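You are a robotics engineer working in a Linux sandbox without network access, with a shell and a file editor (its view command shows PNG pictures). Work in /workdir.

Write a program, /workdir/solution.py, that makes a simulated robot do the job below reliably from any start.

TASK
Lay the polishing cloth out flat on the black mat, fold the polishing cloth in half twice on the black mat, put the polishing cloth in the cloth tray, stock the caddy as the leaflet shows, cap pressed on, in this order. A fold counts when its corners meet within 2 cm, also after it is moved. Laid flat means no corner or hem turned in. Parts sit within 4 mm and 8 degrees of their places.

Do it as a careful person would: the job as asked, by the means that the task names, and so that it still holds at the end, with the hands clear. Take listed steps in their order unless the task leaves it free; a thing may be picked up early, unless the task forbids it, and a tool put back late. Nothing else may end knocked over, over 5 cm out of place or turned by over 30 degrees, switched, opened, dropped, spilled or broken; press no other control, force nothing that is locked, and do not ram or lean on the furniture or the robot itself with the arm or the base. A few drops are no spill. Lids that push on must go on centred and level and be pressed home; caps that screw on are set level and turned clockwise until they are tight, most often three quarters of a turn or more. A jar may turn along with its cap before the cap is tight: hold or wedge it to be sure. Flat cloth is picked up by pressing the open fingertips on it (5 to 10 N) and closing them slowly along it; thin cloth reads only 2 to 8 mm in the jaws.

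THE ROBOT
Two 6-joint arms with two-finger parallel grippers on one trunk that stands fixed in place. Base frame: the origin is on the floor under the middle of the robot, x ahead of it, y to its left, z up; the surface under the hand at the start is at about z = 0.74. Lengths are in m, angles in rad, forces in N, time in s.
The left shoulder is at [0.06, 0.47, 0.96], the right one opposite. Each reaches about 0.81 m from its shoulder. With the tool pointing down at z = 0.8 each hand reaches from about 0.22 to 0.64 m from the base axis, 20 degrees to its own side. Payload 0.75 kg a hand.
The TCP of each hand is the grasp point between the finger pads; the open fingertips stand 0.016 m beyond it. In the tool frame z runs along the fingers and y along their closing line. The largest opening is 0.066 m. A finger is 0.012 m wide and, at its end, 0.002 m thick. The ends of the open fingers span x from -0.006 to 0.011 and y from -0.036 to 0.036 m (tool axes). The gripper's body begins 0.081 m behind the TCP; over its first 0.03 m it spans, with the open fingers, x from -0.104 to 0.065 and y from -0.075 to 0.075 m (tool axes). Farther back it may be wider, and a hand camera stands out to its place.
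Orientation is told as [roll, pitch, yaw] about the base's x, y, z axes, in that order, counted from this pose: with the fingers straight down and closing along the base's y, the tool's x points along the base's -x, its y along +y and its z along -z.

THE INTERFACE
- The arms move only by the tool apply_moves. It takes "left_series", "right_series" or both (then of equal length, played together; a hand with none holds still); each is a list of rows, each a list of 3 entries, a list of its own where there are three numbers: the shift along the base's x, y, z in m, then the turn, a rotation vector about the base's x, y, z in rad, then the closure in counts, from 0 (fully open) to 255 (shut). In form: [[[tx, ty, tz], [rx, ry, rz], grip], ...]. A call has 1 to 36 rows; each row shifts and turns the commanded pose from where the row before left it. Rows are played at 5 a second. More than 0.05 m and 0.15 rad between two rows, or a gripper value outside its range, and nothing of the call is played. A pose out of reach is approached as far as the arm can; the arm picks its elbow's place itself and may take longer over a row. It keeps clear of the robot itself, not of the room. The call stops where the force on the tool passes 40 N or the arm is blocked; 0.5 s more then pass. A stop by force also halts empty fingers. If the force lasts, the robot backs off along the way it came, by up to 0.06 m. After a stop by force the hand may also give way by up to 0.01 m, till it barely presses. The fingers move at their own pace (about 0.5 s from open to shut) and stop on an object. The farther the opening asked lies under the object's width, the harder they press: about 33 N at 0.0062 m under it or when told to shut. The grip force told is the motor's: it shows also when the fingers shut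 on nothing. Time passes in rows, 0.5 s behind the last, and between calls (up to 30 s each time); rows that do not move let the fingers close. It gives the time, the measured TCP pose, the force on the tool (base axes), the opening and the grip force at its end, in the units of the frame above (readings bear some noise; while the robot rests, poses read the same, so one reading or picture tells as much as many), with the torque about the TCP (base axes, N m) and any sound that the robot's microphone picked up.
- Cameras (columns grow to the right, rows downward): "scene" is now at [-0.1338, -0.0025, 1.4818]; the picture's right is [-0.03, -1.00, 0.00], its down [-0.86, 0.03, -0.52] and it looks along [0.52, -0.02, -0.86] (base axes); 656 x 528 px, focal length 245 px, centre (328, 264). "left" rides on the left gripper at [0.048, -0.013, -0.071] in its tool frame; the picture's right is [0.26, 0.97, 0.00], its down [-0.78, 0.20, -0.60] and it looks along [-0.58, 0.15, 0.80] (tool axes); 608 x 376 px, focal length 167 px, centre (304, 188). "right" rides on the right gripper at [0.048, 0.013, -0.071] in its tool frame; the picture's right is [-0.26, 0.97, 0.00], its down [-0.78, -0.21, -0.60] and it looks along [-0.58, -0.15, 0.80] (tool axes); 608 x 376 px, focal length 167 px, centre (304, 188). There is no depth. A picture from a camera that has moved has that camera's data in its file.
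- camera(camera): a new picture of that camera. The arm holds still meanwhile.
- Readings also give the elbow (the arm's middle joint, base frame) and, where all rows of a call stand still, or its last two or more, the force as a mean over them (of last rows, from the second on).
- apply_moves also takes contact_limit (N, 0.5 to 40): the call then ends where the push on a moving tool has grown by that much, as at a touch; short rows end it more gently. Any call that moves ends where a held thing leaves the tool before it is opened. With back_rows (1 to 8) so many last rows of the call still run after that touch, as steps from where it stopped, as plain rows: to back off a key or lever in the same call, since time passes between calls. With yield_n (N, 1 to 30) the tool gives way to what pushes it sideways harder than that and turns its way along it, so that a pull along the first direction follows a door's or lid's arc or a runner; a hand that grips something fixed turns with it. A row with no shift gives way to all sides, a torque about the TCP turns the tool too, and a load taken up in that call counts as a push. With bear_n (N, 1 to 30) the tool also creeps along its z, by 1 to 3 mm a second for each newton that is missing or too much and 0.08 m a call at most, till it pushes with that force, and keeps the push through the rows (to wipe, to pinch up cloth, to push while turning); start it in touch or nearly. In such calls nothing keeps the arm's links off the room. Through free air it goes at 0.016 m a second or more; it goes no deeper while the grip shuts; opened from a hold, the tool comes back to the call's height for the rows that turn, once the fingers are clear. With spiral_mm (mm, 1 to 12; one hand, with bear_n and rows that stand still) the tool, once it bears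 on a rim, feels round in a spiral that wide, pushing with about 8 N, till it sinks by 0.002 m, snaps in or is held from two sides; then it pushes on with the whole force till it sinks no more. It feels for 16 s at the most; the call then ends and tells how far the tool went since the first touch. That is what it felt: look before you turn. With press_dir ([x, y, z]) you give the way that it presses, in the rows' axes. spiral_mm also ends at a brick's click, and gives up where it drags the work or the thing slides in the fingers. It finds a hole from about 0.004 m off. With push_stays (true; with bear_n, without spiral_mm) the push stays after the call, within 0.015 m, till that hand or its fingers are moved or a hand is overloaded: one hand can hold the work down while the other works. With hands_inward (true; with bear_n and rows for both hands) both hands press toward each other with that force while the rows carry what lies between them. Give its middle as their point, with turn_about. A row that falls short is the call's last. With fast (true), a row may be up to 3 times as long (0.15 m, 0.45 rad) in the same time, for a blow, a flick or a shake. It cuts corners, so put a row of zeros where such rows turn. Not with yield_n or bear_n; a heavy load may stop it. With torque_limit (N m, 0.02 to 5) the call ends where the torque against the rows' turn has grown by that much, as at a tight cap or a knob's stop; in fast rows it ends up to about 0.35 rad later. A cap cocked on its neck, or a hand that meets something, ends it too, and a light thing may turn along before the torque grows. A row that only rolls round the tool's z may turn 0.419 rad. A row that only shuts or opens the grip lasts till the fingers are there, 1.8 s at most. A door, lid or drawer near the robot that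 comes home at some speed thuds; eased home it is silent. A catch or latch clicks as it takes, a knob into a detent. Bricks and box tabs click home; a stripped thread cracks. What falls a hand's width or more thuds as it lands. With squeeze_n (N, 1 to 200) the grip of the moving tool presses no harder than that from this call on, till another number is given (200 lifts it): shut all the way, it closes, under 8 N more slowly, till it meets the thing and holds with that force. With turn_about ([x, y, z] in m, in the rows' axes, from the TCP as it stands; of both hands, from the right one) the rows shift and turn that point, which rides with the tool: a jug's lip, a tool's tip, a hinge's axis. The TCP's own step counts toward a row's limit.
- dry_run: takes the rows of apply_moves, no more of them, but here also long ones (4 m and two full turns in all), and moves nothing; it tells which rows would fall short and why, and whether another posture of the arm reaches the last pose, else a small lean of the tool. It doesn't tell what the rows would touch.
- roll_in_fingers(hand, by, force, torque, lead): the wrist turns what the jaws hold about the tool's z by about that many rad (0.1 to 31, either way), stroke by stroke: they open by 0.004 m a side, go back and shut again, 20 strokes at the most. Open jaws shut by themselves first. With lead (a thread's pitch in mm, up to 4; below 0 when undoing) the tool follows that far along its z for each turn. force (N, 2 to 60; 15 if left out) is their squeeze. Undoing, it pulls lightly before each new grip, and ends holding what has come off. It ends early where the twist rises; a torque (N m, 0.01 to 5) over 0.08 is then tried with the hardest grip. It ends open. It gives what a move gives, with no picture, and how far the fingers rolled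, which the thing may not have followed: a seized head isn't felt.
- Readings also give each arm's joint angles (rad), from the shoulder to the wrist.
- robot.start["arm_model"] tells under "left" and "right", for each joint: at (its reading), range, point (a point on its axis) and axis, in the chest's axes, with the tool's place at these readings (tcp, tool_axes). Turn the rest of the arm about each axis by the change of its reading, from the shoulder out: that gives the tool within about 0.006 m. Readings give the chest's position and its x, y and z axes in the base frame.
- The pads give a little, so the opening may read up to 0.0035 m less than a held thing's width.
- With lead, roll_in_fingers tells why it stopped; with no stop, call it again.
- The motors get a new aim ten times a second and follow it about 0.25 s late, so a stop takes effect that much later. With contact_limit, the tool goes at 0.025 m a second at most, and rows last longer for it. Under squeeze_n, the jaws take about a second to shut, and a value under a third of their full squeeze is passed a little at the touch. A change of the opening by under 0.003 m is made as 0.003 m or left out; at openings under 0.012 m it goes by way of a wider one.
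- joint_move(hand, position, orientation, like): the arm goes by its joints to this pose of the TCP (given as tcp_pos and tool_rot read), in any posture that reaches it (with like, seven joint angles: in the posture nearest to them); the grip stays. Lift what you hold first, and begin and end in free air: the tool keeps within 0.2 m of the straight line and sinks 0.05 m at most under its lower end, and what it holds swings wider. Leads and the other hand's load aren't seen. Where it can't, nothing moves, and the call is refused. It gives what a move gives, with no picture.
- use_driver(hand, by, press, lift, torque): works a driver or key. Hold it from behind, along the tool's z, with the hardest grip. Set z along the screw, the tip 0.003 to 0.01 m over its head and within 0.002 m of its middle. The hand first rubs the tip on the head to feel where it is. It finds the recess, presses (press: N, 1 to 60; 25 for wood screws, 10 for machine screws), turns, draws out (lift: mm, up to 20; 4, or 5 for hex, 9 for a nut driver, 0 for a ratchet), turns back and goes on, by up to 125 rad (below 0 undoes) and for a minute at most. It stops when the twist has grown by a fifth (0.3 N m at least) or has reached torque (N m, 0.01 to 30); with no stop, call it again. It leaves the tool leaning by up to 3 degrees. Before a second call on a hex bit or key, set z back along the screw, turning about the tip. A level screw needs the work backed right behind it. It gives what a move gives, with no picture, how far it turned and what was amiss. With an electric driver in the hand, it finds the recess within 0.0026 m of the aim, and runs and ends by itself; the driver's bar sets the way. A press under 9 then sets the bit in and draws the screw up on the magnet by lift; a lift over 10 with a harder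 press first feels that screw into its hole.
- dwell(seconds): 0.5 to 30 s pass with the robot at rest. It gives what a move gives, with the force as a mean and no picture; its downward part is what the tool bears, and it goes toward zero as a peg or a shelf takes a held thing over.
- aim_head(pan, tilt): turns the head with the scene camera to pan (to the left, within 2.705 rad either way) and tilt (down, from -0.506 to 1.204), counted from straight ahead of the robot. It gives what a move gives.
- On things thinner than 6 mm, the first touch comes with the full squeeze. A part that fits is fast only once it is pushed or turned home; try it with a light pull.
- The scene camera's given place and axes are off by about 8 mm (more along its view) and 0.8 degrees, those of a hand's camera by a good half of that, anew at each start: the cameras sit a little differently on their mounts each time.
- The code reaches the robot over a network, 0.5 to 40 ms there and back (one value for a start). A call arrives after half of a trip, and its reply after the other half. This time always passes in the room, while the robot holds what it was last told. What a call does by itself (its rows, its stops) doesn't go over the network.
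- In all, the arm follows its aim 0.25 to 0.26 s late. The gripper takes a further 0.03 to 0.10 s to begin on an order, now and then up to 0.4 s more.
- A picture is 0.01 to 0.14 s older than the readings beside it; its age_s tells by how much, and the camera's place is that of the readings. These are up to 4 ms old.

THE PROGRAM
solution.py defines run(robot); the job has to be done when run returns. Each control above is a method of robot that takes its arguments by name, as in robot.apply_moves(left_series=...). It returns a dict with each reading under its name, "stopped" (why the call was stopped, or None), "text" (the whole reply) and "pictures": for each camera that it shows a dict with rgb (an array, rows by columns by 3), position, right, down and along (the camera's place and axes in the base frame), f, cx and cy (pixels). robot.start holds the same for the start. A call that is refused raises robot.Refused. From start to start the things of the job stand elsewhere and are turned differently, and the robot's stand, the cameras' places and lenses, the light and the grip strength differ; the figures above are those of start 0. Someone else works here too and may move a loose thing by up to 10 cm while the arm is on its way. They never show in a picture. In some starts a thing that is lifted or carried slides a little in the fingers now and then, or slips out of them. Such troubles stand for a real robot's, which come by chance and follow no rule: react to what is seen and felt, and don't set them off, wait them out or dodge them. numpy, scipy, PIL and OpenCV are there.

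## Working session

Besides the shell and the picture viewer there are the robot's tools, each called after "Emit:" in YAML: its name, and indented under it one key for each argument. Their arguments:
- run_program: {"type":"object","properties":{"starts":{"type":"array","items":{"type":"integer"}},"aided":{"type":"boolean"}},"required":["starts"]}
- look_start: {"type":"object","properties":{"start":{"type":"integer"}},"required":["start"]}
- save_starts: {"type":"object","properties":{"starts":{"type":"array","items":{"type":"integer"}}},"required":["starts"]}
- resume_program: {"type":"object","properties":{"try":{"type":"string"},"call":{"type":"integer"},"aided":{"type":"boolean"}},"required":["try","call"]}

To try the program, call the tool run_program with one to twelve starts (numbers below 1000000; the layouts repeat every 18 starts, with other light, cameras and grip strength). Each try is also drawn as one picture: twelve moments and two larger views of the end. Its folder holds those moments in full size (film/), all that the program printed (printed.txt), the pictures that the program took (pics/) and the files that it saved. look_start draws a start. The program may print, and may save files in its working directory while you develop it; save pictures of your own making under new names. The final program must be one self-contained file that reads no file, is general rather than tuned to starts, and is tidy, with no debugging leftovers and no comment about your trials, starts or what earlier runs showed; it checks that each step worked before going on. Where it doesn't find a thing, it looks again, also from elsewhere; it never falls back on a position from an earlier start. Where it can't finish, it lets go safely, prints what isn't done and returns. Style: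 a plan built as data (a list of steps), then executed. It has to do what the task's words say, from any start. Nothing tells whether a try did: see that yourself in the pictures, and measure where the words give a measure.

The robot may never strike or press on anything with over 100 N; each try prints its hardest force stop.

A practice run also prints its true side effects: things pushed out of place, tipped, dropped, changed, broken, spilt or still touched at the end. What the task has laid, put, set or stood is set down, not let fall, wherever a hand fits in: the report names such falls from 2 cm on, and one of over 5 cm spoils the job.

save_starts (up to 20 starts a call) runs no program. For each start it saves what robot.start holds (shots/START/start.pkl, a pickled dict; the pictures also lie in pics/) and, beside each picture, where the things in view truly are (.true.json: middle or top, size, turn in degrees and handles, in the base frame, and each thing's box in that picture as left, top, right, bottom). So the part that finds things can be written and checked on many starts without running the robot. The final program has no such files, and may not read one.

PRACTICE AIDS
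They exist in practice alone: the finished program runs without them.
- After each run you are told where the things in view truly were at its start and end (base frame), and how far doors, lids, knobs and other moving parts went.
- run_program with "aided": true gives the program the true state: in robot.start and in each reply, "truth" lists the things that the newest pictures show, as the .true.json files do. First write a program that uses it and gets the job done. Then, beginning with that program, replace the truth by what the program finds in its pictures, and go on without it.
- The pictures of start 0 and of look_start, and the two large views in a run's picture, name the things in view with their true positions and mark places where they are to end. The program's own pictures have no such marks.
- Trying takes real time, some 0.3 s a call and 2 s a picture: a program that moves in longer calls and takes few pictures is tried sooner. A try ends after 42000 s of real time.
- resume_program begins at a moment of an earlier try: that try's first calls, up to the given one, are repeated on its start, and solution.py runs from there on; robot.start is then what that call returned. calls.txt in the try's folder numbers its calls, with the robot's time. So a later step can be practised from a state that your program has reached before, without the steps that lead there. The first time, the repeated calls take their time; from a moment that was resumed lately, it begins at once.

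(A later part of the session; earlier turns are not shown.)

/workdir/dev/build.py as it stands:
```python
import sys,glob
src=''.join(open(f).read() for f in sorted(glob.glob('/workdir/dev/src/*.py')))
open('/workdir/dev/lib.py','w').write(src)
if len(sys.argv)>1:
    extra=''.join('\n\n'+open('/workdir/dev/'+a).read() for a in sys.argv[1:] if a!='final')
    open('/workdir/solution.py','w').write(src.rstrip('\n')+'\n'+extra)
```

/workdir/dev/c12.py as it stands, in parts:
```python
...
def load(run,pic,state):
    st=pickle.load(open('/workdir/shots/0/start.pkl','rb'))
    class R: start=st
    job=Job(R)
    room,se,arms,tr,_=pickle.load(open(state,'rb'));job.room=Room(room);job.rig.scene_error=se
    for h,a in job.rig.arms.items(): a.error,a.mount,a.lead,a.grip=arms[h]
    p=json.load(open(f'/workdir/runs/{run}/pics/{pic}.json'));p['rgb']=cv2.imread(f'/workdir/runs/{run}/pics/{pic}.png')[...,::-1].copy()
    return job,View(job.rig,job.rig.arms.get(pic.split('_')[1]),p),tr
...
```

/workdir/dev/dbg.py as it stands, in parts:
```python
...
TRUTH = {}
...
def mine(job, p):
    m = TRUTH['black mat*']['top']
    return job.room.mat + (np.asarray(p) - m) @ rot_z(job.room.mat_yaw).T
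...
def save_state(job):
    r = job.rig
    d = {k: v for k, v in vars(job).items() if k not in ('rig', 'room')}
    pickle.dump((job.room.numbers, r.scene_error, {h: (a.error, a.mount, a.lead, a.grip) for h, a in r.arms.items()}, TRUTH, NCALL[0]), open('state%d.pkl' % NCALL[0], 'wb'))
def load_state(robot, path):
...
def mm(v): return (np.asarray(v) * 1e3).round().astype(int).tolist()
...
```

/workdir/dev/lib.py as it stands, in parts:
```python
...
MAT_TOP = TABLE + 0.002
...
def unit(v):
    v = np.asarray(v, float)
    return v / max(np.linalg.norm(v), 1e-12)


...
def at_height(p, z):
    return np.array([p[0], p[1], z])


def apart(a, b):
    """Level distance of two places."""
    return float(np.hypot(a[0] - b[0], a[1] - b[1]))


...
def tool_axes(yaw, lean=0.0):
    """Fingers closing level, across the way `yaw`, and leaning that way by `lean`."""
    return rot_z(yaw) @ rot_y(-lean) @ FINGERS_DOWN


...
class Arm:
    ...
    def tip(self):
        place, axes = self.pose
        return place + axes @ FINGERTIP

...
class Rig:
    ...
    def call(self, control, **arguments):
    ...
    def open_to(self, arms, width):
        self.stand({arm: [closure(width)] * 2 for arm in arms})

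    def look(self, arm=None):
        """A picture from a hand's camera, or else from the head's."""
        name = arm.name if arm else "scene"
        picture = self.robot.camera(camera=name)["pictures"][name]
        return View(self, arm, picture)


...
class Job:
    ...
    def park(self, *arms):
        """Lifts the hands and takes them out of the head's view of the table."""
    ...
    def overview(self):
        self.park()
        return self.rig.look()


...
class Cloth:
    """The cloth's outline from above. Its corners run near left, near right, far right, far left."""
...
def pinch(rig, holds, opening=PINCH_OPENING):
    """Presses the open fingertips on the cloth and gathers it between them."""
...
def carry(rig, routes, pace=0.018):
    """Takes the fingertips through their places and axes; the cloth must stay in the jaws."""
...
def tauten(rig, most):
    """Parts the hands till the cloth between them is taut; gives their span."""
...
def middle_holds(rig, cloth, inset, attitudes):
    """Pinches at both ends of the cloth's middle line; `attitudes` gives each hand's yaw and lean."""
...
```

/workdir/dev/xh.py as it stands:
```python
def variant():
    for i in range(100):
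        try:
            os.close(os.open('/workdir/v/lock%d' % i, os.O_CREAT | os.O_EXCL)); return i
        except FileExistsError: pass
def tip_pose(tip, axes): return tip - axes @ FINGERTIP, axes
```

View /workdir/v/a.png

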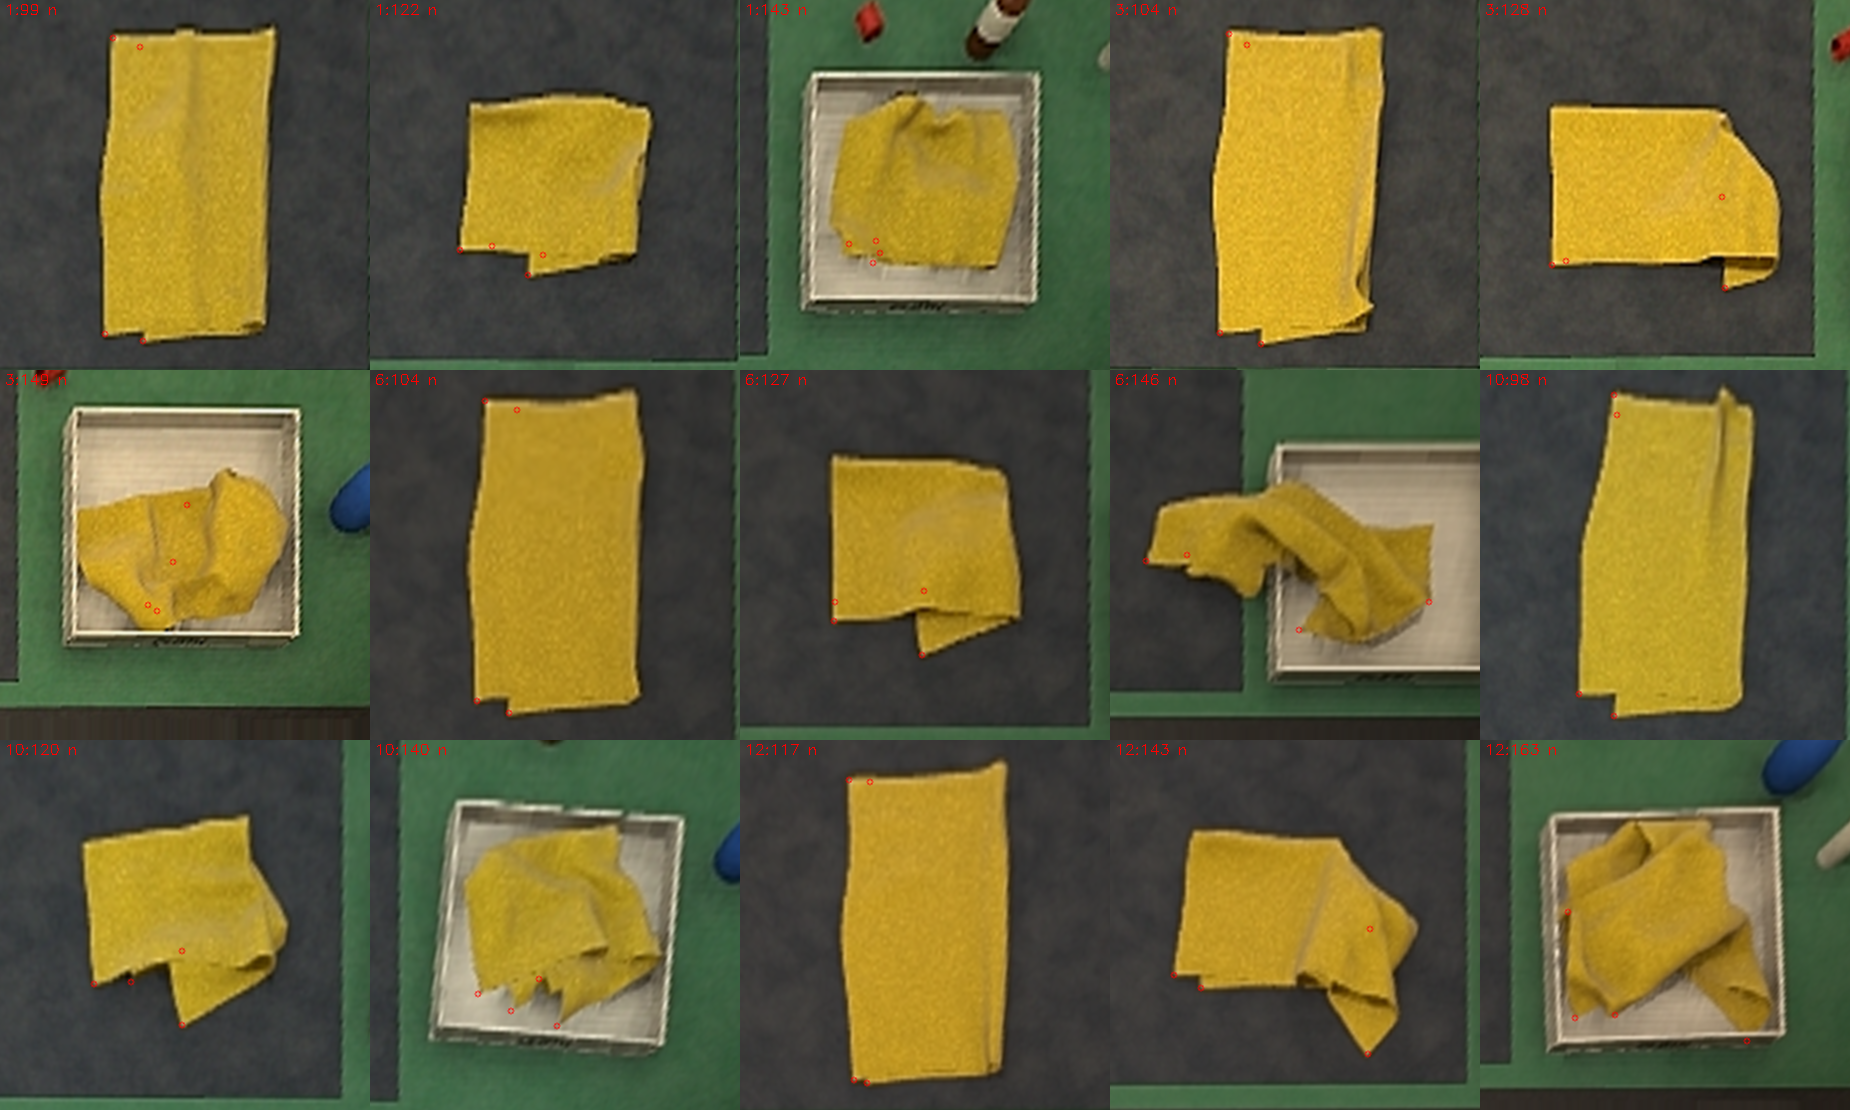

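```bash
cd /workdir; ls runs/023_start6/pics | grep png | tail -12; ls runs/023_start6/film; cat runs/023_start6/calls.txt | sed -n 100,130p | cut -c1-120; python3 dev/sheet.py 023_start6 23 40 3
```

```text
040_right.png
042_scene.png
058_scene.png
076_scene.png
090_scene.png
102_left.png
103_right.png
125_scene.png
137_left.png
138_right.png
151_scene.png
172_scene.png
00_0s.png
01_16s.png
02_37s.png
03_58s.png
04_70s.png
05_91s.png
06_103s.png
07_115s.png
08_139s.png
09_171s.png
10_204s.png
11_224s.png
100 144.9 s apply_moves
101 146.2 s apply_moves
102 148.1 s apply_moves
103 153.0 s apply_moves
104 153.0 s camera
105 157.4 s apply_moves
106 158.7 s apply_moves
107 159.4 s apply_moves
108 160.1 s apply_moves
109 161.1 s apply_moves
110 163.2 s apply_moves
111 164.9 s apply_moves
112 168.7 s apply_moves
113 170.8 s apply_moves
114 170.8 s camera
115 170.9 s camera
116 173.0 s apply_moves
117 173.7 s apply_moves
118 175.4 s apply_moves
119 176.4 s dwell
120 177.3 s apply_moves
121 179.4 s apply_moves
122 181.3 s apply_moves
123 182.2 s apply_moves
124 183.4 s apply_moves
125 185.0 s apply_moves
126 188.9 s apply_moves
127 188.9 s camera
128 192.3 s apply_moves
129 194.1 s apply_moves
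130 194.9 s apply_moves
8
```

View /workdir/v/a.png

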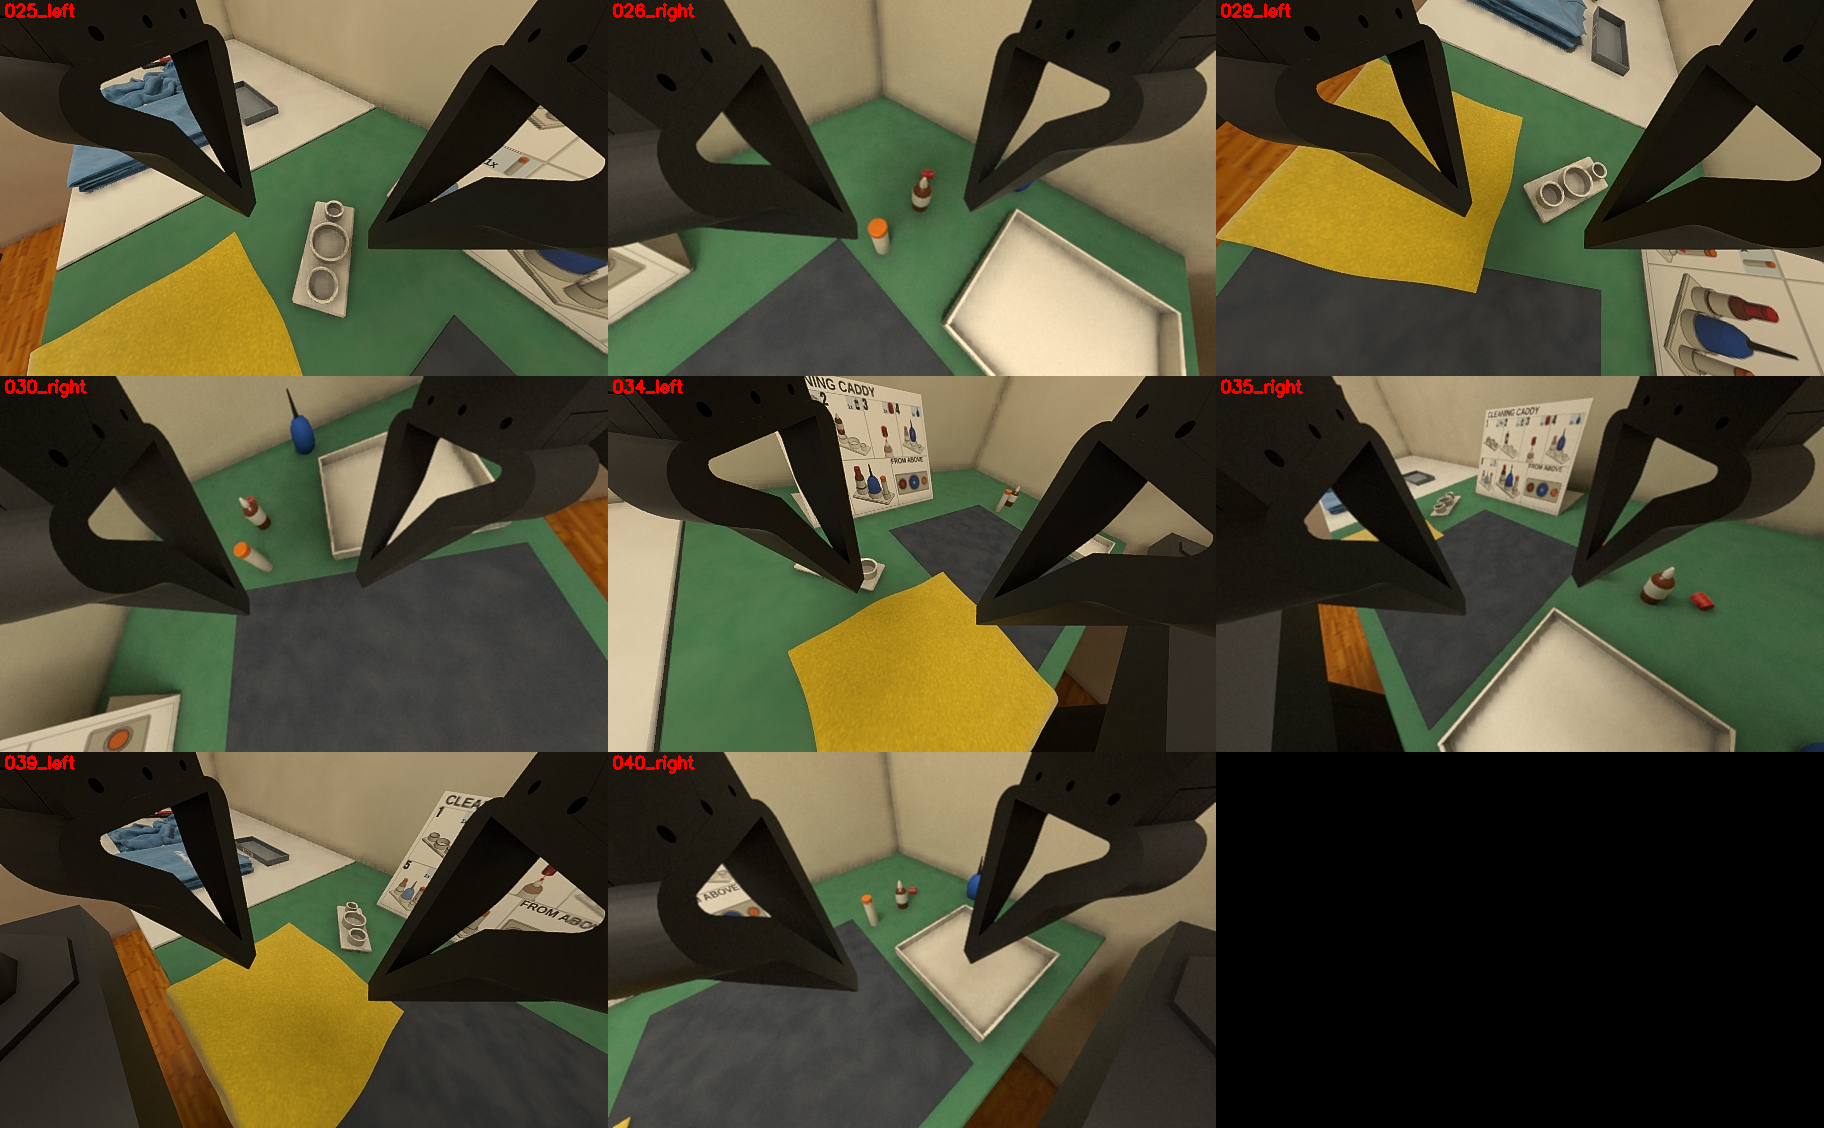

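```bash
cd /workdir; python3 - <<'E'
import cv2,numpy as np,glob
ims=[]
for r in ['023_start6','023_start3']:
    fs=sorted([f for f in glob.glob(f'runs/{r}/pics/*.png') if 'scene' not in f],key=lambda f:int(f.split('/')[-1].split('_')[0]))[-4:]
    for f in fs:
        im=np.ascontiguousarray(cv2.imread(f)[::-1,::-1]); ims.append(cv2.resize(im[60:330,100:508],(480,318)))
cv2.imwrite('v/a.png',np.vstack([np.hstack(ims[:4]),np.hstack(ims[4:])]))
E
```

```text
(no output)
```

View /workdir/v/a.png

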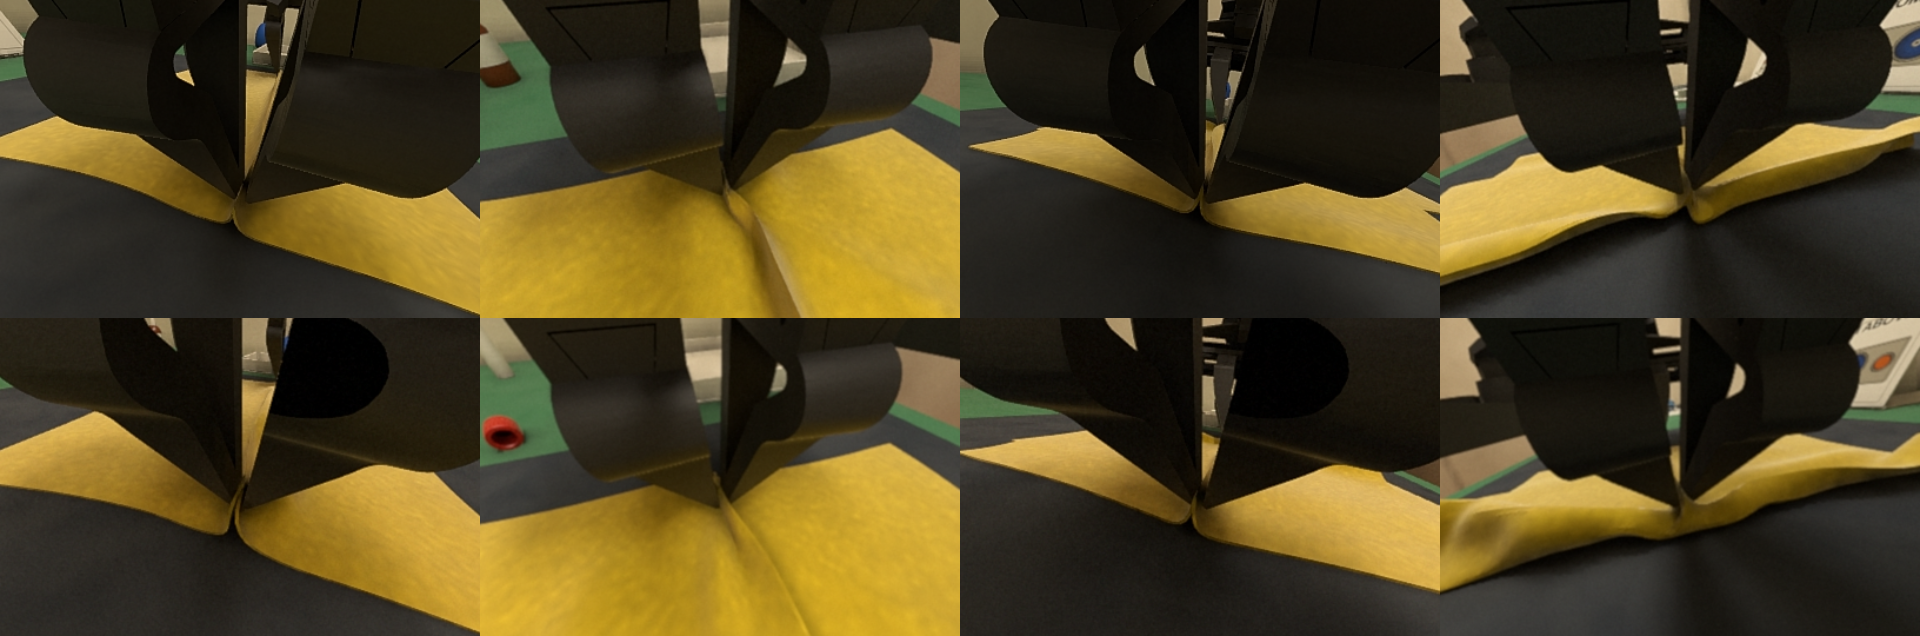

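```bash
cd /workdir; cat dev/x14.py; for r in runs/021_*; do echo $r; cut -c1-200 $r/printed.txt; done; cat dev/x15.py; cat runs/022_start5/printed.txt | cut -c1-200; python3 - <<'E'
import json
t=json.load(open('/workdir/shots/5/pics/000_scene.true.json'))
t=t if isinstance(t,list) else t.get('things',t)
for x in t:
    if 'cloth' in x['name']: print(x)
E
```

```text
def report(job, cl, on_mat): pass
def main(robot):
    global note
    V = variant(); F = (8.0, 14.0)[V % 2]; print('force', F)
    job = Job(Spy(robot)); rig = job.rig
    note = lambda *a: None
    survey(job)
    for roll in (0, -1, 1, -2, 2, 0, -.5, .5):
        cloth = lay_flat(job)
        c0 = mine(job, TRUTH['polishing cloth']['own_corners'])
        nl, nr, fr, fl = cloth.corners
        sides = (nl + fl) / 2, (nr + fr) / 2
        line = unit(sides[0] - sides[1])
        holds = [Hold(arm, at_height(cloth.rim(side - 0.03 * arm.side * line, arm.side * line), MAT_TOP) - 0.022 * arm.side * line, bearing(-arm.side * line), 0.35) for arm, side in zip(rig.arms.values(), sides)]
        def pose(h, z):
            axes = rot_y(np.radians(roll)) @ h.pose()[1]
            return h.point + z * UP - axes @ FINGERTIP, axes
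        for h in holds: h.arm.grip = closure(PINCH_OPENING)
        rig.swing({h.arm: pose(h, .08) for h in holds})
        low = {h.arm: pose(h, .007) for h in holds}
        rig.follow({a: [p] for a, p in low.items()}, .018); rig.settle(low, .001, 3)
        r0 = rig.call('dwell', seconds=.5)
        rig.press(low, F)
        r1 = rig.call('dwell', seconds=.5)
        tilt = lambda a: np.degrees(-a.pose[1][2, 1] * np.sign(a.pose[1][0, 1]))
        pre = [(tilt(h.arm), h.arm.force[2], r1[h.arm.name + '_torque'][1] - r0[h.arm.name + '_torque'][1], (h.arm.tip - h.point)[0] * 1e3) for h in holds]
        rig.nudge({a: 0 * UP for a in low}, 255, rows=7)
        rig.ease(low); rig.look()
        c1 = mine(job, TRUTH['polishing cloth']['own_corners']); d = (c1 - c0)[:, 0] * 1e3
        print(roll, ' | '.join('t%.1f f%.0f T%.2f x%.0f>%.0f w%.1f n%.0f f%.0f' % (*p, (h.arm.tip - h.point)[0] * 1e3, h.arm.width * 1e3, d[i], -d[j]) for p, h, (i, j) in zip(pre, holds, ((0, 3), (1, 2)))))
        spread(rig, {a: 0 * UP for a in low})
runs/021_start13
force 14.0
   [call 86 stopped: stopped in row 6 (left hand): the held thing left the tool; the commanded pose is now the measured one]
0 t0.0 f15 T0.28 x-0>-2 w2.0 n15 f22 | t-0.0 f16 T0.08 x-1>-1 w2.4 n17 f18
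-1 t-0.4 f11 T0.19 x-3>-5 w2.7 n26 f20 | t-1.2 f12 T0.31 x-2>-3 w2.0 n16 f16
   [call 138 stopped: stopped in row 6 (right hand): the held thing left the tool; the commanded pose is now the measured one]
1 t0.7 f16 T-0.38 x-1>1 w2.4 n36 f18 | t0.4 f13 T-0.20 x-1>-3 w2.4 n13 f18
-2 t-1.7 f10 T0.13 x-3>-3 w2.4 n12 f24 | t-1.9 f14 T0.31 x-1>-2 w2.4 n12 f15
2 t2.0 f14 T-0.29 x-0>-3 w2.4 n6 f25 | t1.8 f12 T-0.23 x1>-1 w2.4 n16 f20
0 t0.4 f15 T-0.12 x-3>-4 w2.4 n22 f23 | t-0.1 f14 T0.14 x0>0 w2.4 n13 f15
-0.5 t0.0 f17 T0.29 x-1>1 w2.0 n16 f16 | t-0.6 f14 T0.27 x-0>-0 w2.0 n19 f17
   [call 324 stopped: stopped in row 6 (right hand): the held thing left the tool; the commanded pose is now the measured one]
0.5 t0.2 f13 T0.09 x-1>-3 w2.4 n10 f21 | t0.5 f10 T-0.17 x1>1 w2.4 n19 f15
runs/021_start14
force 8.0
0 t-0.0 f6 T0.05 x0>0 w2.3 n14 f20 | t0.1 f8 T0.12 x-1>-0 w2.9 n43 f33
-1 t-0.9 f9 T0.23 x-2>2 w2.3 n12 f20 | t-0.7 f8 T0.16 x1>2 w2.3 n20 f11
   [call 146 stopped: stopped in row 6 (right hand): the held thing left the tool; the commanded pose is now the measured one]
1 t0.7 f8 T-0.26 x1>-1 w2.3 n12 f21 | t0.7 f9 T-0.25 x-1>-3 w2.3 n11 f14
   [call 167 stopped: stopped in row 6 (right hand): the held thing left the tool; the commanded pose is now the measured one]
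-2 t-2.1 f7 T0.24 x1>1 w2.3 n14 f21 | t-1.2 f7 T0.20 x-3>-5 w2.3 n5 f11
2 t1.7 f8 T-0.14 x1>-0 w2.6 n10 f21 | t1.7 f8 T-0.23 x-1>-2 w2.3 n9 f23
0 t0.2 f8 T-0.07 x-1>-2 w2.3 n14 f23 | t-0.1 f6 T0.14 x-1>-4 w9.6 n15 f21
-0.5 t-0.1 f6 T0.09 x-2>1 w2.3 n13 f18 | t-0.6 f7 T0.10 x-1>-0 w2.3 n16 f10
0.5 t0.1 f6 T-0.05 x-0>-5 w2.6 n11 f24 | t0.4 f8 T-0.11 x-2>1 w2.6 n13 f29
runs/021_start5
force 14.0
0 t-0.1 f17 T0.23 x-1>-1 w2.3 n17 f23 | t-0.2 f15 T0.09 x-1>-3 w2.3 n18 f31
-1 t-1.0 f13 T0.27 x-1>-1 w2.0 n14 f25 | t-0.8 f15 T0.36 x1>1 w2.3 n14 f15
   [call 156 stopped: stopped in row 6 (left hand): the held thing left the tool; the commanded pose is now the measured one]
1 t0.9 f15 T-0.43 x-2>-2 w2.3 n12 f21 | t0.6 f14 T-0.31 x-0>-2 w2.3 n10 f20
   [call 175 stopped: stopped in row 6 (right hand): the held thing left the tool; the commanded pose is now the measured one]
-2 t-2.1 f10 T0.20 x-1>-1 w2.3 n16 f20 | t-1.7 f14 T0.29 x-2>-2 w2.3 n8 f13
2 t1.5 f14 T-0.48 x-2>-2 w2.3 n12 f25 | t1.7 f16 T-0.35 x0>-2 w2.3 n9 f20
   [call 242 stopped: stopped in row 6 (right hand): the held thing left the tool; the commanded pose is now the measured one]
0 t-0.3 f14 T0.06 x2>1 w2.3 n13 f18 | t-0.1 f14 T0.05 x1>0 w2.3 n29 f27
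   [call 275 stopped: stopped in row 6 (left hand): the held thing left the tool; the commanded pose is now the measured one]
-0.5 t-0.3 f15 T0.30 x-2>-5 w2.3 n12 f22 | t-0.3 f12 T0.20 x-0>-1 w2.5 n15 f27
   [call 293 stopped: stopped in row 6 (left hand): the held thing left the tool; the commanded pose is now the measured one]
0.5 t0.6 f15 T-0.37 x-2>-3 w2.3 n9 f23 | t0.3 f16 T-0.39 x-0>-1 w2.6 n17 f28
runs/021_start9
force 8.0
0 t0.1 f6 T-0.08 x-2>-1 w2.3 n14 f23 | t-0.0 f6 T0.01 x-2>-4 w2.3 n13 f20
   [call 118 stopped: stopped in row 6 (left hand): the held thing left the tool; the commanded pose is now the measured one]
-1 t-0.6 f10 T0.20 x-1>-1 w2.3 n12 f22 | t-0.8 f10 T0.28 x-2>-3 w2.5 n22 f29
1 t1.1 f7 T-0.12 x-2>-2 w2.1 n11 f22 | t0.5 f9 T-0.28 x0>0 w2.3 n13 f21
-2 t-2.0 f8 T0.19 x-1>-1 w2.3 n11 f15 | t-1.2 f9 T0.25 x-1>1 w2.3 n18 f13
2 t2.3 f10 T-0.21 x-1>-1 w2.3 n8 f18 | t1.5 f6 T-0.18 x0>-3 w2.3 n6 f20
0 t0.1 f8 T-0.09 x-0>1 w2.1 n14 f20 | t0.2 f7 T-0.07 x-3>-5 w2.3 n10 f20
-0.5 t-0.3 f10 T0.28 x0>0 w2.1 n12 f17 | t-0.3 f10 T0.18 x-3>-3 w2.3 n12 f18
0.5 t0.2 f7 T0.00 x-1>-2 w2.3 n12 f23 | t0.2 f9 T-0.14 x-1>-1 w2.3 n23 f12
def report(job, cl, on_mat): pass
def truth(job): return mine(job, TRUTH['polishing cloth']['own_corners'])
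def one_stroke(job, arm, p, d, force):
    rig = job.rig
    route = [arm.within_reach(q, tool_axes(0)) for q in (p, p + d)]
    arm.grip = closure(0.004)
    rig.swing({arm: arm.within_reach(p + 0.06 * UP, route[0][1])})
    low = {arm: (route[0][0] + 0.008 * UP, route[0][1])}
    rig.follow({arm: [low[arm]]}, 0.018); rig.settle(low, 0.0015, 2)
    rig.press([arm], force)
    t0 = arm.tip; h = (arm.place - route[0][0])[2] * UP
    rig.follow({arm: [(route[1][0] + h, route[1][1])]}, 0.005)
    moved = arm.tip - t0
    rig.ease([arm]); rig.nudge({arm: .025 * UP})
    return moved
def main(robot):
    job = load_state(robot, '/workdir/runs/020_start5/state103.pkl'); rig = job.rig
    cl = Cloth(job.overview(), job.room); c0 = truth(job)
    for arm, k, off, d, f in ((rig.right, 1, [.028, .02, 0], [-.015, 0, 0], 3), (rig.left, 0, [.028, -.02, 0], [-.015, 0, 0], 8), (rig.right, 1, [.05, .02, 0], [.015, 0, 0], 3), (rig.left, 0, [.03, -.03, 0], [0, .015, 0], 3)):
        m = one_stroke(job, arm, at_height(cl.corners[k] + off, MAT_TOP + .001), np.array(d), f)
        rig.follow({arm: [arm.within_reach(arm.tip + [-.03, 0, .03], tool_axes(0))]}); rig.open_to([arm], .066); rig.look(arm)
        cl = Cloth(job.overview(), job.room); c1 = truth(job)
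        print(arm.name, f, 'tip', mm(m), 'top', mm((c1 - c0)[k]), 'low', mm((c1 - c0)[3 - k]), 'gaps', mm(c1[3] - c1[0]), mm(c1[2] - c1[1])); c0 = c1
right 3 tip [-8, 2, 0] top [-12, 2, 0] low [-12, 3, 0] gaps [12, -6, -1] [9, -1, 0]
left 8 tip [-7, 0, 0] top [-10, -3, 0] low [-10, -3, 0] gaps [12, -6, -1] [9, -2, 0]
right 3 tip [18, 5, 0] top [19, -3, 0] low [18, -1, 0] gaps [12, -5, -1] [8, 0, 0]
left 3 tip [-2, 8, 0] top [-2, 12, 0] low [-2, 12, 0] gaps [12, -5, -1] [11, -4, 0]
{'name': 'polishing cloth', 'centre': [0.409, 0.319, 0.741], 'corners': [[0.558, 0.467, 0.741], [0.254, 0.477, 0.741], [0.251, 0.175, 0.741], [0.555, 0.167, 0.742]], 'top_z': 0.756, 'own_corners': [[0.254, 0.477, 0.741], [0.251, 0.175, 0.741], [0.555, 0.167, 0.742], [0.558, 0.467, 0.741]], 'lies_open': 1.0, 'box': [149, 240, 257, 323]}
{'name': 'cloth tray', 'top': [0.38, -0.397, 0.744], 'size': [0.21, 0.21], 'yaw': -94.0}
{'name': 'cloth tray', 'centre': [0.38, -0.397, 0.752], 'size': [0.22, 0.22, 0.024], 'yaw': -94.0, 'tilt': 0, 'foot_top_z': [0.74, 0.764], 'box': [378, 235, 456, 290]}
```

```bash
cd /workdir; python3 - <<'E'
import cv2,numpy as np,glob
ims=[]
for r,n in [('023_start6','102_left'),('023_start6','138_right')]:
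    im=np.ascontiguousarray(cv2.imread(f'runs/{r}/pics/{n}.png')[::-1,::-1]); ims.append(cv2.resize(im[170:290,150:450],None,fx=5,fy=5,interpolation=cv2.INTER_CUBIC))
cv2.imwrite('v/a.png',np.vstack(ims))
E
```

```text
(no output)
```

View /workdir/v/a.png

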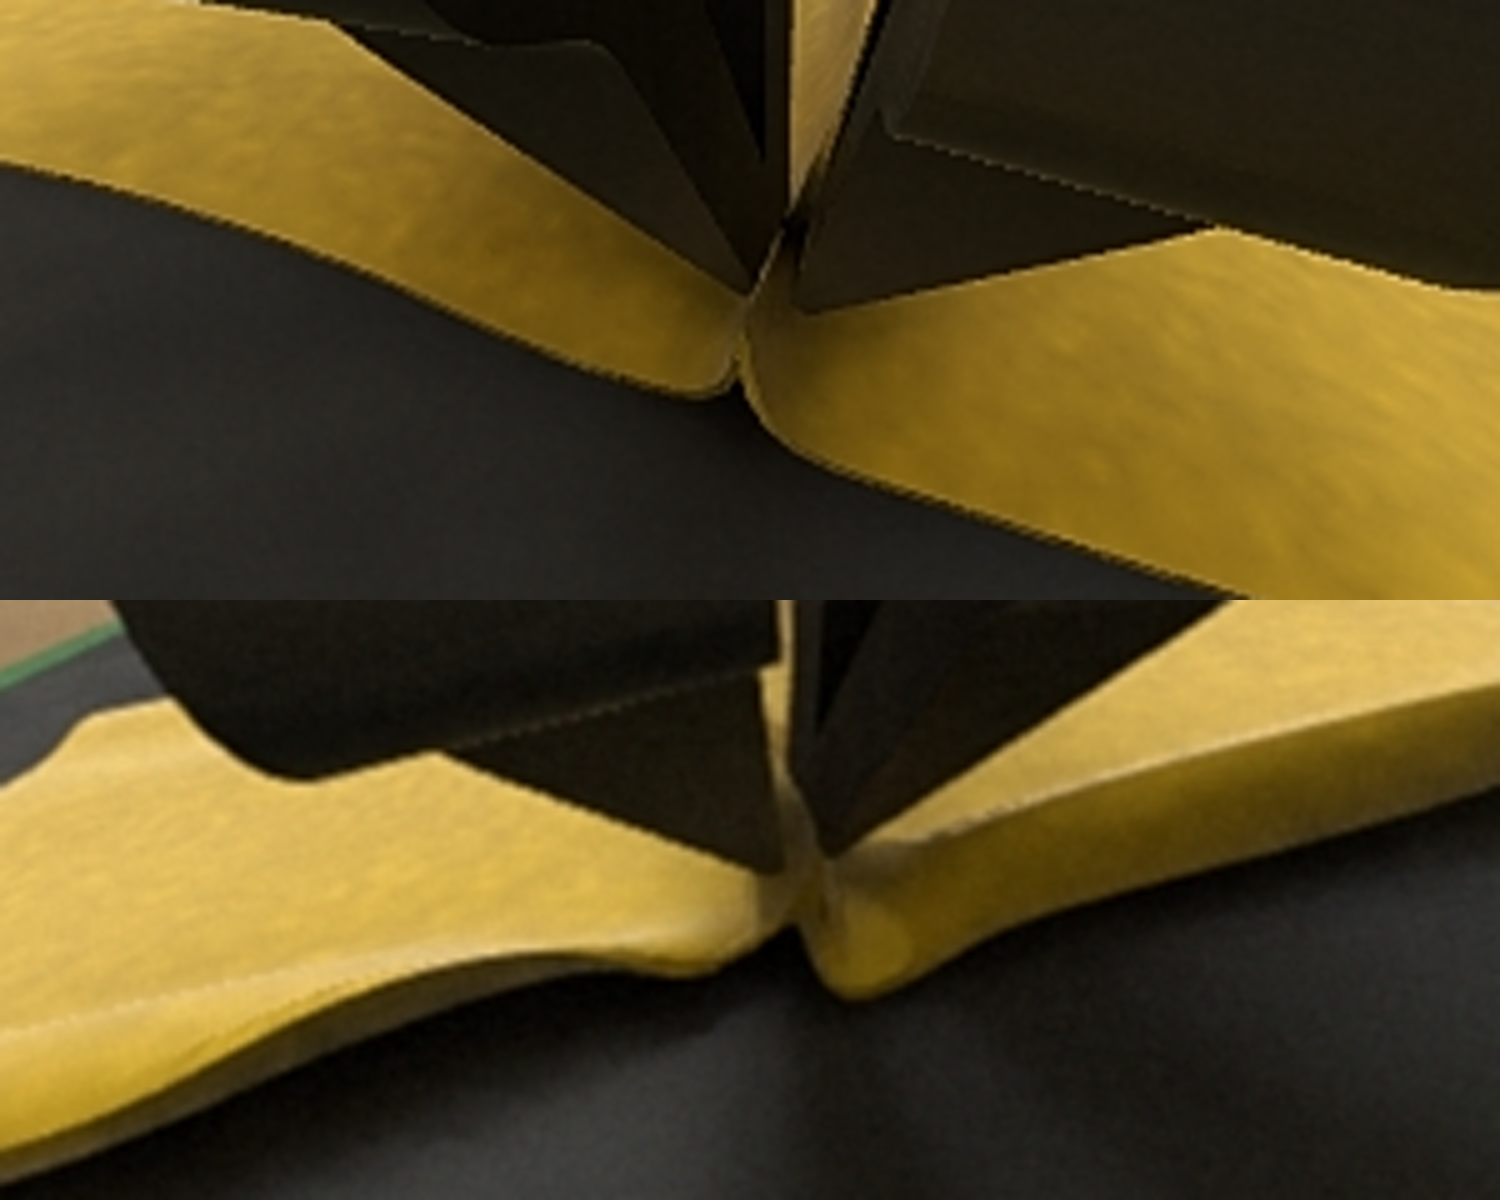

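```bash
cd /workdir
cat > dev/x17.py <<'E'
def report(job, cl, on_mat): pass
def truth(job): return mine(job, TRUTH['polishing cloth']['own_corners'])
def order(job):
    c = truth(job); m = c.mean(0)
    return [int(np.argmax((c - m) @ d)) for d in ([-1, 1, 0], [-1, -1, 0], [1, -1, 0], [1, 1, 0])]
def trace(job, o, tag):
    job.rig.look(); c = truth(job)[o]; r = job.rig
    print(tag, 'L', mm(c[3] - c[0]), 'R', mm(c[2] - c[1]), 'near-tip', mm(c[0] - r.left.tip), mm(c[1] - r.right.tip))
def lay2(job, o, holds, x0, dragged, slope, length):
    rig = job.rig
    top = MAT_TOP + length + 0.04
    middle = at_height(np.mean([h.point for h in holds], 0), top)
    spokes = [at_height(h.point - middle, 0.0) for h in holds]
    def go(points, pace): carry(rig, {h.arm: [(p + s, tool_axes(h.yaw, h.lean)) for p in points] for h, s in zip(holds, spokes)}, pace)
    go([middle], .02)
    span = tauten(rig, apart(*spokes) + 0.006); spokes = [span / 2 * unit(s) for s in spokes]
    p = np.array([x0, middle[1], top]); go([p], .02); rig.call('dwell', seconds=1.0); trace(job, o, 'hang')
    p = at_height(p + [.02, 0, 0], MAT_TOP + length - .02); go([p], .015); trace(job, o, 'touch')
    if dragged: p = p + [dragged, 0, 0]; go([p], .015); trace(job, o, 'drag')
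    d = p[2] - MAT_TOP - .014
    p = p + [slope * d / 2, 0, -d / 2]; go([p], .015); trace(job, o, 'half')
    p = p + [slope * d / 2, 0, -d / 2]; go([p], .015); trace(job, o, 'end')
    rig.open_to(rig.arms.values(), 0.03)
def main(robot):
    V = variant(); off, dragged = ((0, .08), (-.006, .08), (.006, .08), (0, 0), (-.012, .08), (.012, .08))[V]; print('off', off, 'drag', dragged)
    job = load_state(robot, '/workdir/runs/020_start5/state82.pkl'); rig = job.rig
    cl = Cloth(job.overview(), job.room); o = order(job); c0 = truth(job)[o]
    holds = middle_holds(rig, cl, .022, ((-np.pi / 2, .35), (np.pi / 2, .35)))
    for h in holds: h.point = h.point + [0.004 + off, 0, 0]
    print('aim off true middle', mm(holds[0].point - (c0[0] + c0[3]) / 2), mm(holds[1].point - (c0[1] + c0[2]) / 2))
    pinch(rig, holds); trace(job, o, 'pinched')
    lay2(job, o, holds, .31, dragged, 1.25, .126)
    job.park(); trace(job, o, 'free'); print(TRUTH['polishing cloth']['top_z']); save_state(job)
E
python3 dev/build.py dbg.py xh.py x17.py; rm -f v/lock*
```

```text
(no output)
```

Emit:
resume_program:
  try: "020_start5"
  call: 82
  aided: true

```text
start 5: the program ran to its end; ended at 171 s after 32 calls; force stops 0; side effects: none; picture: runs/024_start5/film.png
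truly, at the start (base frame, m): polishing cloth middle [0.409, 0.319, 0.741], its own corners [[0.254, 0.477, 0.741], [0.251, 0.175, 0.741], [0.555, 0.167, 0.742], [0.558, 0.467, 0.741]], 100% lying open; black mat top [0.455, -0.05, 0.742], turned -90.0 degrees; cloth tray top [0.38, -0.397, 0.744], turned -94.0 degrees; cleaning caddy middle [0.594, 0.324, 0.756], turned 98.0 degrees; dropper bottle middle [0.705, -0.269, 0.78], turned 14.0 degrees; dust blower middle [0.714, -0.375, 0.797], turned 174.0 degrees; swab tube middle [0.567, -0.531, 0.78], turned 108.0 degrees; dropper cap middle [0.612, -0.306, 0.75], turned 33.0 degrees; cloth tray middle [0.38, -0.397, 0.752], turned -94.0 degrees
truly, at the end (base frame, m): polishing cloth middle [0.464, -0.05, 0.744], its own corners [[0.385, 0.105, 0.743], [0.39, -0.197, 0.744], [0.399, -0.2, 0.743], [0.399, 0.1, 0.743]], 53% lying open; black mat top [0.455, -0.05, 0.742], turned -90.0 degrees; cloth tray top [0.38, -0.397, 0.744], turned -94.0 degrees; cleaning caddy middle [0.594, 0.324, 0.756], turned 98.0 degrees; dropper bottle middle [0.705, -0.269, 0.78], turned 14.0 degrees; dust blower middle [0.714, -0.375, 0.797], turned 174.0 degrees; swab tube middle [0.567, -0.531, 0.78], turned 108.0 degrees; dropper cap middle [0.612, -0.306, 0.75], turned 33.0 degrees; cloth tray middle [0.38, -0.397, 0.752], turned -94.0 degrees
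off 0 drag 0.08
aim off true middle [0, -26, -1] [1, 14, -2]
  pinch l w2.3 r w2.9
pinched L [264, 0, 0] R [267, 0, 3] near-tip [-137, 27, -6] [-133, -13, -4]
  span 0.266
hang L [6, -9, 5] R [8, -3, 2] near-tip [4, 25, -141] [0, -8, -139]
touch L [15, -2, 0] R [15, -3, 0] near-tip [-16, 20, -106] [-18, -9, -105]
drag L [24, -4, 0] R [15, -2, 0] near-tip [-69, 25, -102] [-68, -11, -101]
half L [23, -4, 0] R [15, -2, 0] near-tip [-114, 25, -57] [-112, -12, -59]
end L [14, -5, 0] R [10, -4, -1] near-tip [-137, 24, -13] [-135, -12, -10]
free L [14, -5, 0] R [9, -3, -1] near-tip [185, -332, -292] [193, 247, -287]
0.757
```

Emit:
resume_program:
  try: "020_start5"
  call: 82
  aided: true

```text
start 5: the program ran to its end; ended at 170 s after 32 calls; force stops 0; side effects: none; picture: runs/025_start5/film.png
truly, at the start (base frame, m): polishing cloth middle [0.409, 0.319, 0.741], its own corners [[0.254, 0.477, 0.741], [0.251, 0.175, 0.741], [0.555, 0.167, 0.742], [0.558, 0.467, 0.741]], 100% lying open; black mat top [0.455, -0.05, 0.742], turned -90.0 degrees; cloth tray top [0.38, -0.397, 0.744], turned -94.0 degrees; cleaning caddy middle [0.594, 0.324, 0.756], turned 98.0 degrees; dropper bottle middle [0.705, -0.269, 0.78], turned 14.0 degrees; dust blower middle [0.714, -0.375, 0.797], turned 174.0 degrees; swab tube middle [0.567, -0.531, 0.78], turned 108.0 degrees; dropper cap middle [0.612, -0.306, 0.75], turned 33.0 degrees; cloth tray middle [0.38, -0.397, 0.752], turned -94.0 degrees
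truly, at the end (base frame, m): polishing cloth middle [0.467, -0.054, 0.744], its own corners [[0.402, 0.11, 0.743], [0.394, -0.192, 0.744], [0.404, -0.214, 0.743], [0.383, 0.087, 0.744]], 55% lying open; black mat top [0.455, -0.05, 0.742], turned -90.0 degrees; cloth tray top [0.38, -0.397, 0.744], turned -94.0 degrees; cleaning caddy middle [0.594, 0.324, 0.756], turned 98.0 degrees; dropper bottle middle [0.705, -0.269, 0.78], turned 14.0 degrees; dust blower middle [0.714, -0.375, 0.797], turned 174.0 degrees; swab tube middle [0.567, -0.531, 0.78], turned 108.0 degrees; dropper cap middle [0.612, -0.306, 0.75], turned 33.0 degrees; cloth tray middle [0.38, -0.397, 0.752], turned -94.0 degrees
off -0.006 drag 0.08
aim off true middle [-6, -26, -1] [-5, 14, -2]
  pinch l w2.3 r w2.2
pinched L [266, -11, 0] R [265, -10, 2] near-tip [-122, 33, -5] [-134, -10, -5]
  span 0.267
hang L [10, -25, -27] R [5, -20, -2] near-tip [-2, 33, -125] [-4, 4, -135]
touch L [3, -22, 0] R [7, -15, -2] near-tip [-20, 29, -106] [-12, 2, -103]
drag L [-15, -23, 1] R [13, -21, 0] near-tip [-56, 32, -101] [-63, -2, -103]
half L [-17, -23, 1] R [12, -21, -1] near-tip [-96, 32, -58] [-106, -2, -57]
end L [-19, -24, 1] R [10, -23, -1] near-tip [-121, 31, -12] [-133, -3, -13]
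free L [-19, -23, 1] R [10, -22, -1] near-tip [200, -327, -292] [196, 250, -288]
0.758
```

Emit:
resume_program:
  try: "020_start5"
  call: 82
  aided: true

```text
start 5: the program ran to its end; ended at 168 s after 31 calls; force stops 0; side effects: none; picture: runs/026_start5/film.png
truly, at the start (base frame, m): polishing cloth middle [0.409, 0.319, 0.741], its own corners [[0.254, 0.477, 0.741], [0.251, 0.175, 0.741], [0.555, 0.167, 0.742], [0.558, 0.467, 0.741]], 100% lying open; black mat top [0.455, -0.05, 0.742], turned -90.0 degrees; cloth tray top [0.38, -0.397, 0.744], turned -94.0 degrees; cleaning caddy middle [0.594, 0.324, 0.756], turned 98.0 degrees; dropper bottle middle [0.705, -0.269, 0.78], turned 14.0 degrees; dust blower middle [0.714, -0.375, 0.797], turned 174.0 degrees; swab tube middle [0.567, -0.531, 0.78], turned 108.0 degrees; dropper cap middle [0.612, -0.306, 0.75], turned 33.0 degrees; cloth tray middle [0.38, -0.397, 0.752], turned -94.0 degrees
truly, at the end (base frame, m): polishing cloth middle [0.465, -0.052, 0.744], its own corners [[0.384, 0.103, 0.743], [0.391, -0.199, 0.744], [0.4, -0.201, 0.743], [0.398, 0.098, 0.743]], 52% lying open; black mat top [0.455, -0.05, 0.742], turned -90.0 degrees; cloth tray top [0.38, -0.397, 0.744], turned -94.0 degrees; cleaning caddy middle [0.594, 0.324, 0.756], turned 98.0 degrees; dropper bottle middle [0.705, -0.269, 0.78], turned 14.0 degrees; dust blower middle [0.714, -0.375, 0.797], turned 174.0 degrees; swab tube middle [0.567, -0.531, 0.78], turned 108.0 degrees; dropper cap middle [0.612, -0.306, 0.75], turned 33.0 degrees; cloth tray middle [0.38, -0.397, 0.752], turned -94.0 degrees
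off 0.006 drag 0.08
aim off true middle [6, -26, -1] [7, 14, -2]
   [call 93 stopped: stopped in row 6 (right hand): the held thing left the tool; the commanded pose is now the measured one]
  pinch l w2.6 r w2.3
pinched L [266, -2, 0] R [267, -1, 2] near-tip [-136, 29, -4] [-134, -13, -4]
  span 0.265
hang L [8, -9, 4] R [7, 0, 1] near-tip [1, 26, -140] [4, -7, -140]
touch L [15, -5, 0] R [19, -1, 0] near-tip [-22, 23, -106] [-16, -9, -105]
drag L [21, -6, 0] R [19, -2, 0] near-tip [-72, 26, -102] [-67, -11, -101]
half L [21, -5, 0] R [18, -3, 0] near-tip [-115, 26, -57] [-112, -11, -58]
end L [14, -5, 0] R [10, -3, 0] near-tip [-137, 25, -12] [-135, -12, -13]
free L [14, -5, 0] R [9, -2, -1] near-tip [184, -333, -292] [193, 243, -286]
0.758
```

```bash
cd /workdir
cat > dev/x17.py <<'E'
def report(job, cl, on_mat): pass
def truth(job): return mine(job, TRUTH['polishing cloth']['own_corners'])
def order(job):
    c = truth(job); m = c.mean(0)
    return [int(np.argmax((c - m) @ d)) for d in ([-1, 1, 0], [-1, -1, 0], [1, -1, 0], [1, 1, 0])]
def trace(job, o, tag):
    job.rig.look(); c = truth(job)[o]; r = job.rig
    print(tag, 'L', mm(c[3] - c[0]), 'R', mm(c[2] - c[1]), mm(c[0] - r.left.tip)[::2], mm([r.left.tip[2] - MAT_TOP, r.right.tip[2] - MAT_TOP]))
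def lay2(job, o, holds, x0, stations):
    rig = job.rig
    top = MAT_TOP + .166
    middle = at_height(np.mean([h.point for h in holds], 0), top)
    spokes = [at_height(h.point - middle, 0.0) for h in holds]
    def go(points, pace): carry(rig, {h.arm: [(p + s, tool_axes(h.yaw, h.lean)) for p in points] for h, s in zip(holds, spokes)}, pace)
    go([middle], .02)
    span = tauten(rig, apart(*spokes) + 0.006); spokes = [span / 2 * unit(s) for s in spokes]
    go([np.array([x0, middle[1], top])], .02); rig.call('dwell', seconds=1.0); trace(job, o, 'hang')
    for dx, z in stations:
        go([np.array([x0 + dx / 1e3, middle[1], MAT_TOP + z / 1e3])], .015); trace(job, o, f'{dx},{z}')
    rig.open_to(rig.arms.values(), 0.03)
def main(robot):
    V = variant()
    x0, st = ((.33, [(20, 115), (80, 60), (135, 14), (148, 7), (160, 3), (185, 3)]),
              (.33, [(8, 120), (60, 55), (100, 10), (110, 4), (140, 4), (170, 4)]),
              (.52, [(-20, 115), (-80, 60), (-135, 14), (-148, 7), (-160, 3), (-185, 3)]))[V]
    job = load_state(robot, '/workdir/runs/020_start5/state82.pkl'); rig = job.rig
    cl = Cloth(job.overview(), job.room); o = order(job); c0 = truth(job)[o]
    holds = middle_holds(rig, cl, .022, ((-np.pi / 2, .35), (np.pi / 2, .35)))
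    for h in holds: h.point = h.point + [0.008, 0, 0]
    pinch(rig, holds)
    lay2(job, o, holds, x0, st)
    job.park(); trace(job, o, 'free'); print(TRUTH['polishing cloth']['top_z']); save_state(job)
E
python3 dev/build.py dbg.py xh.py x17.py; rm -f v/lock*
```

```text
(no output)
```

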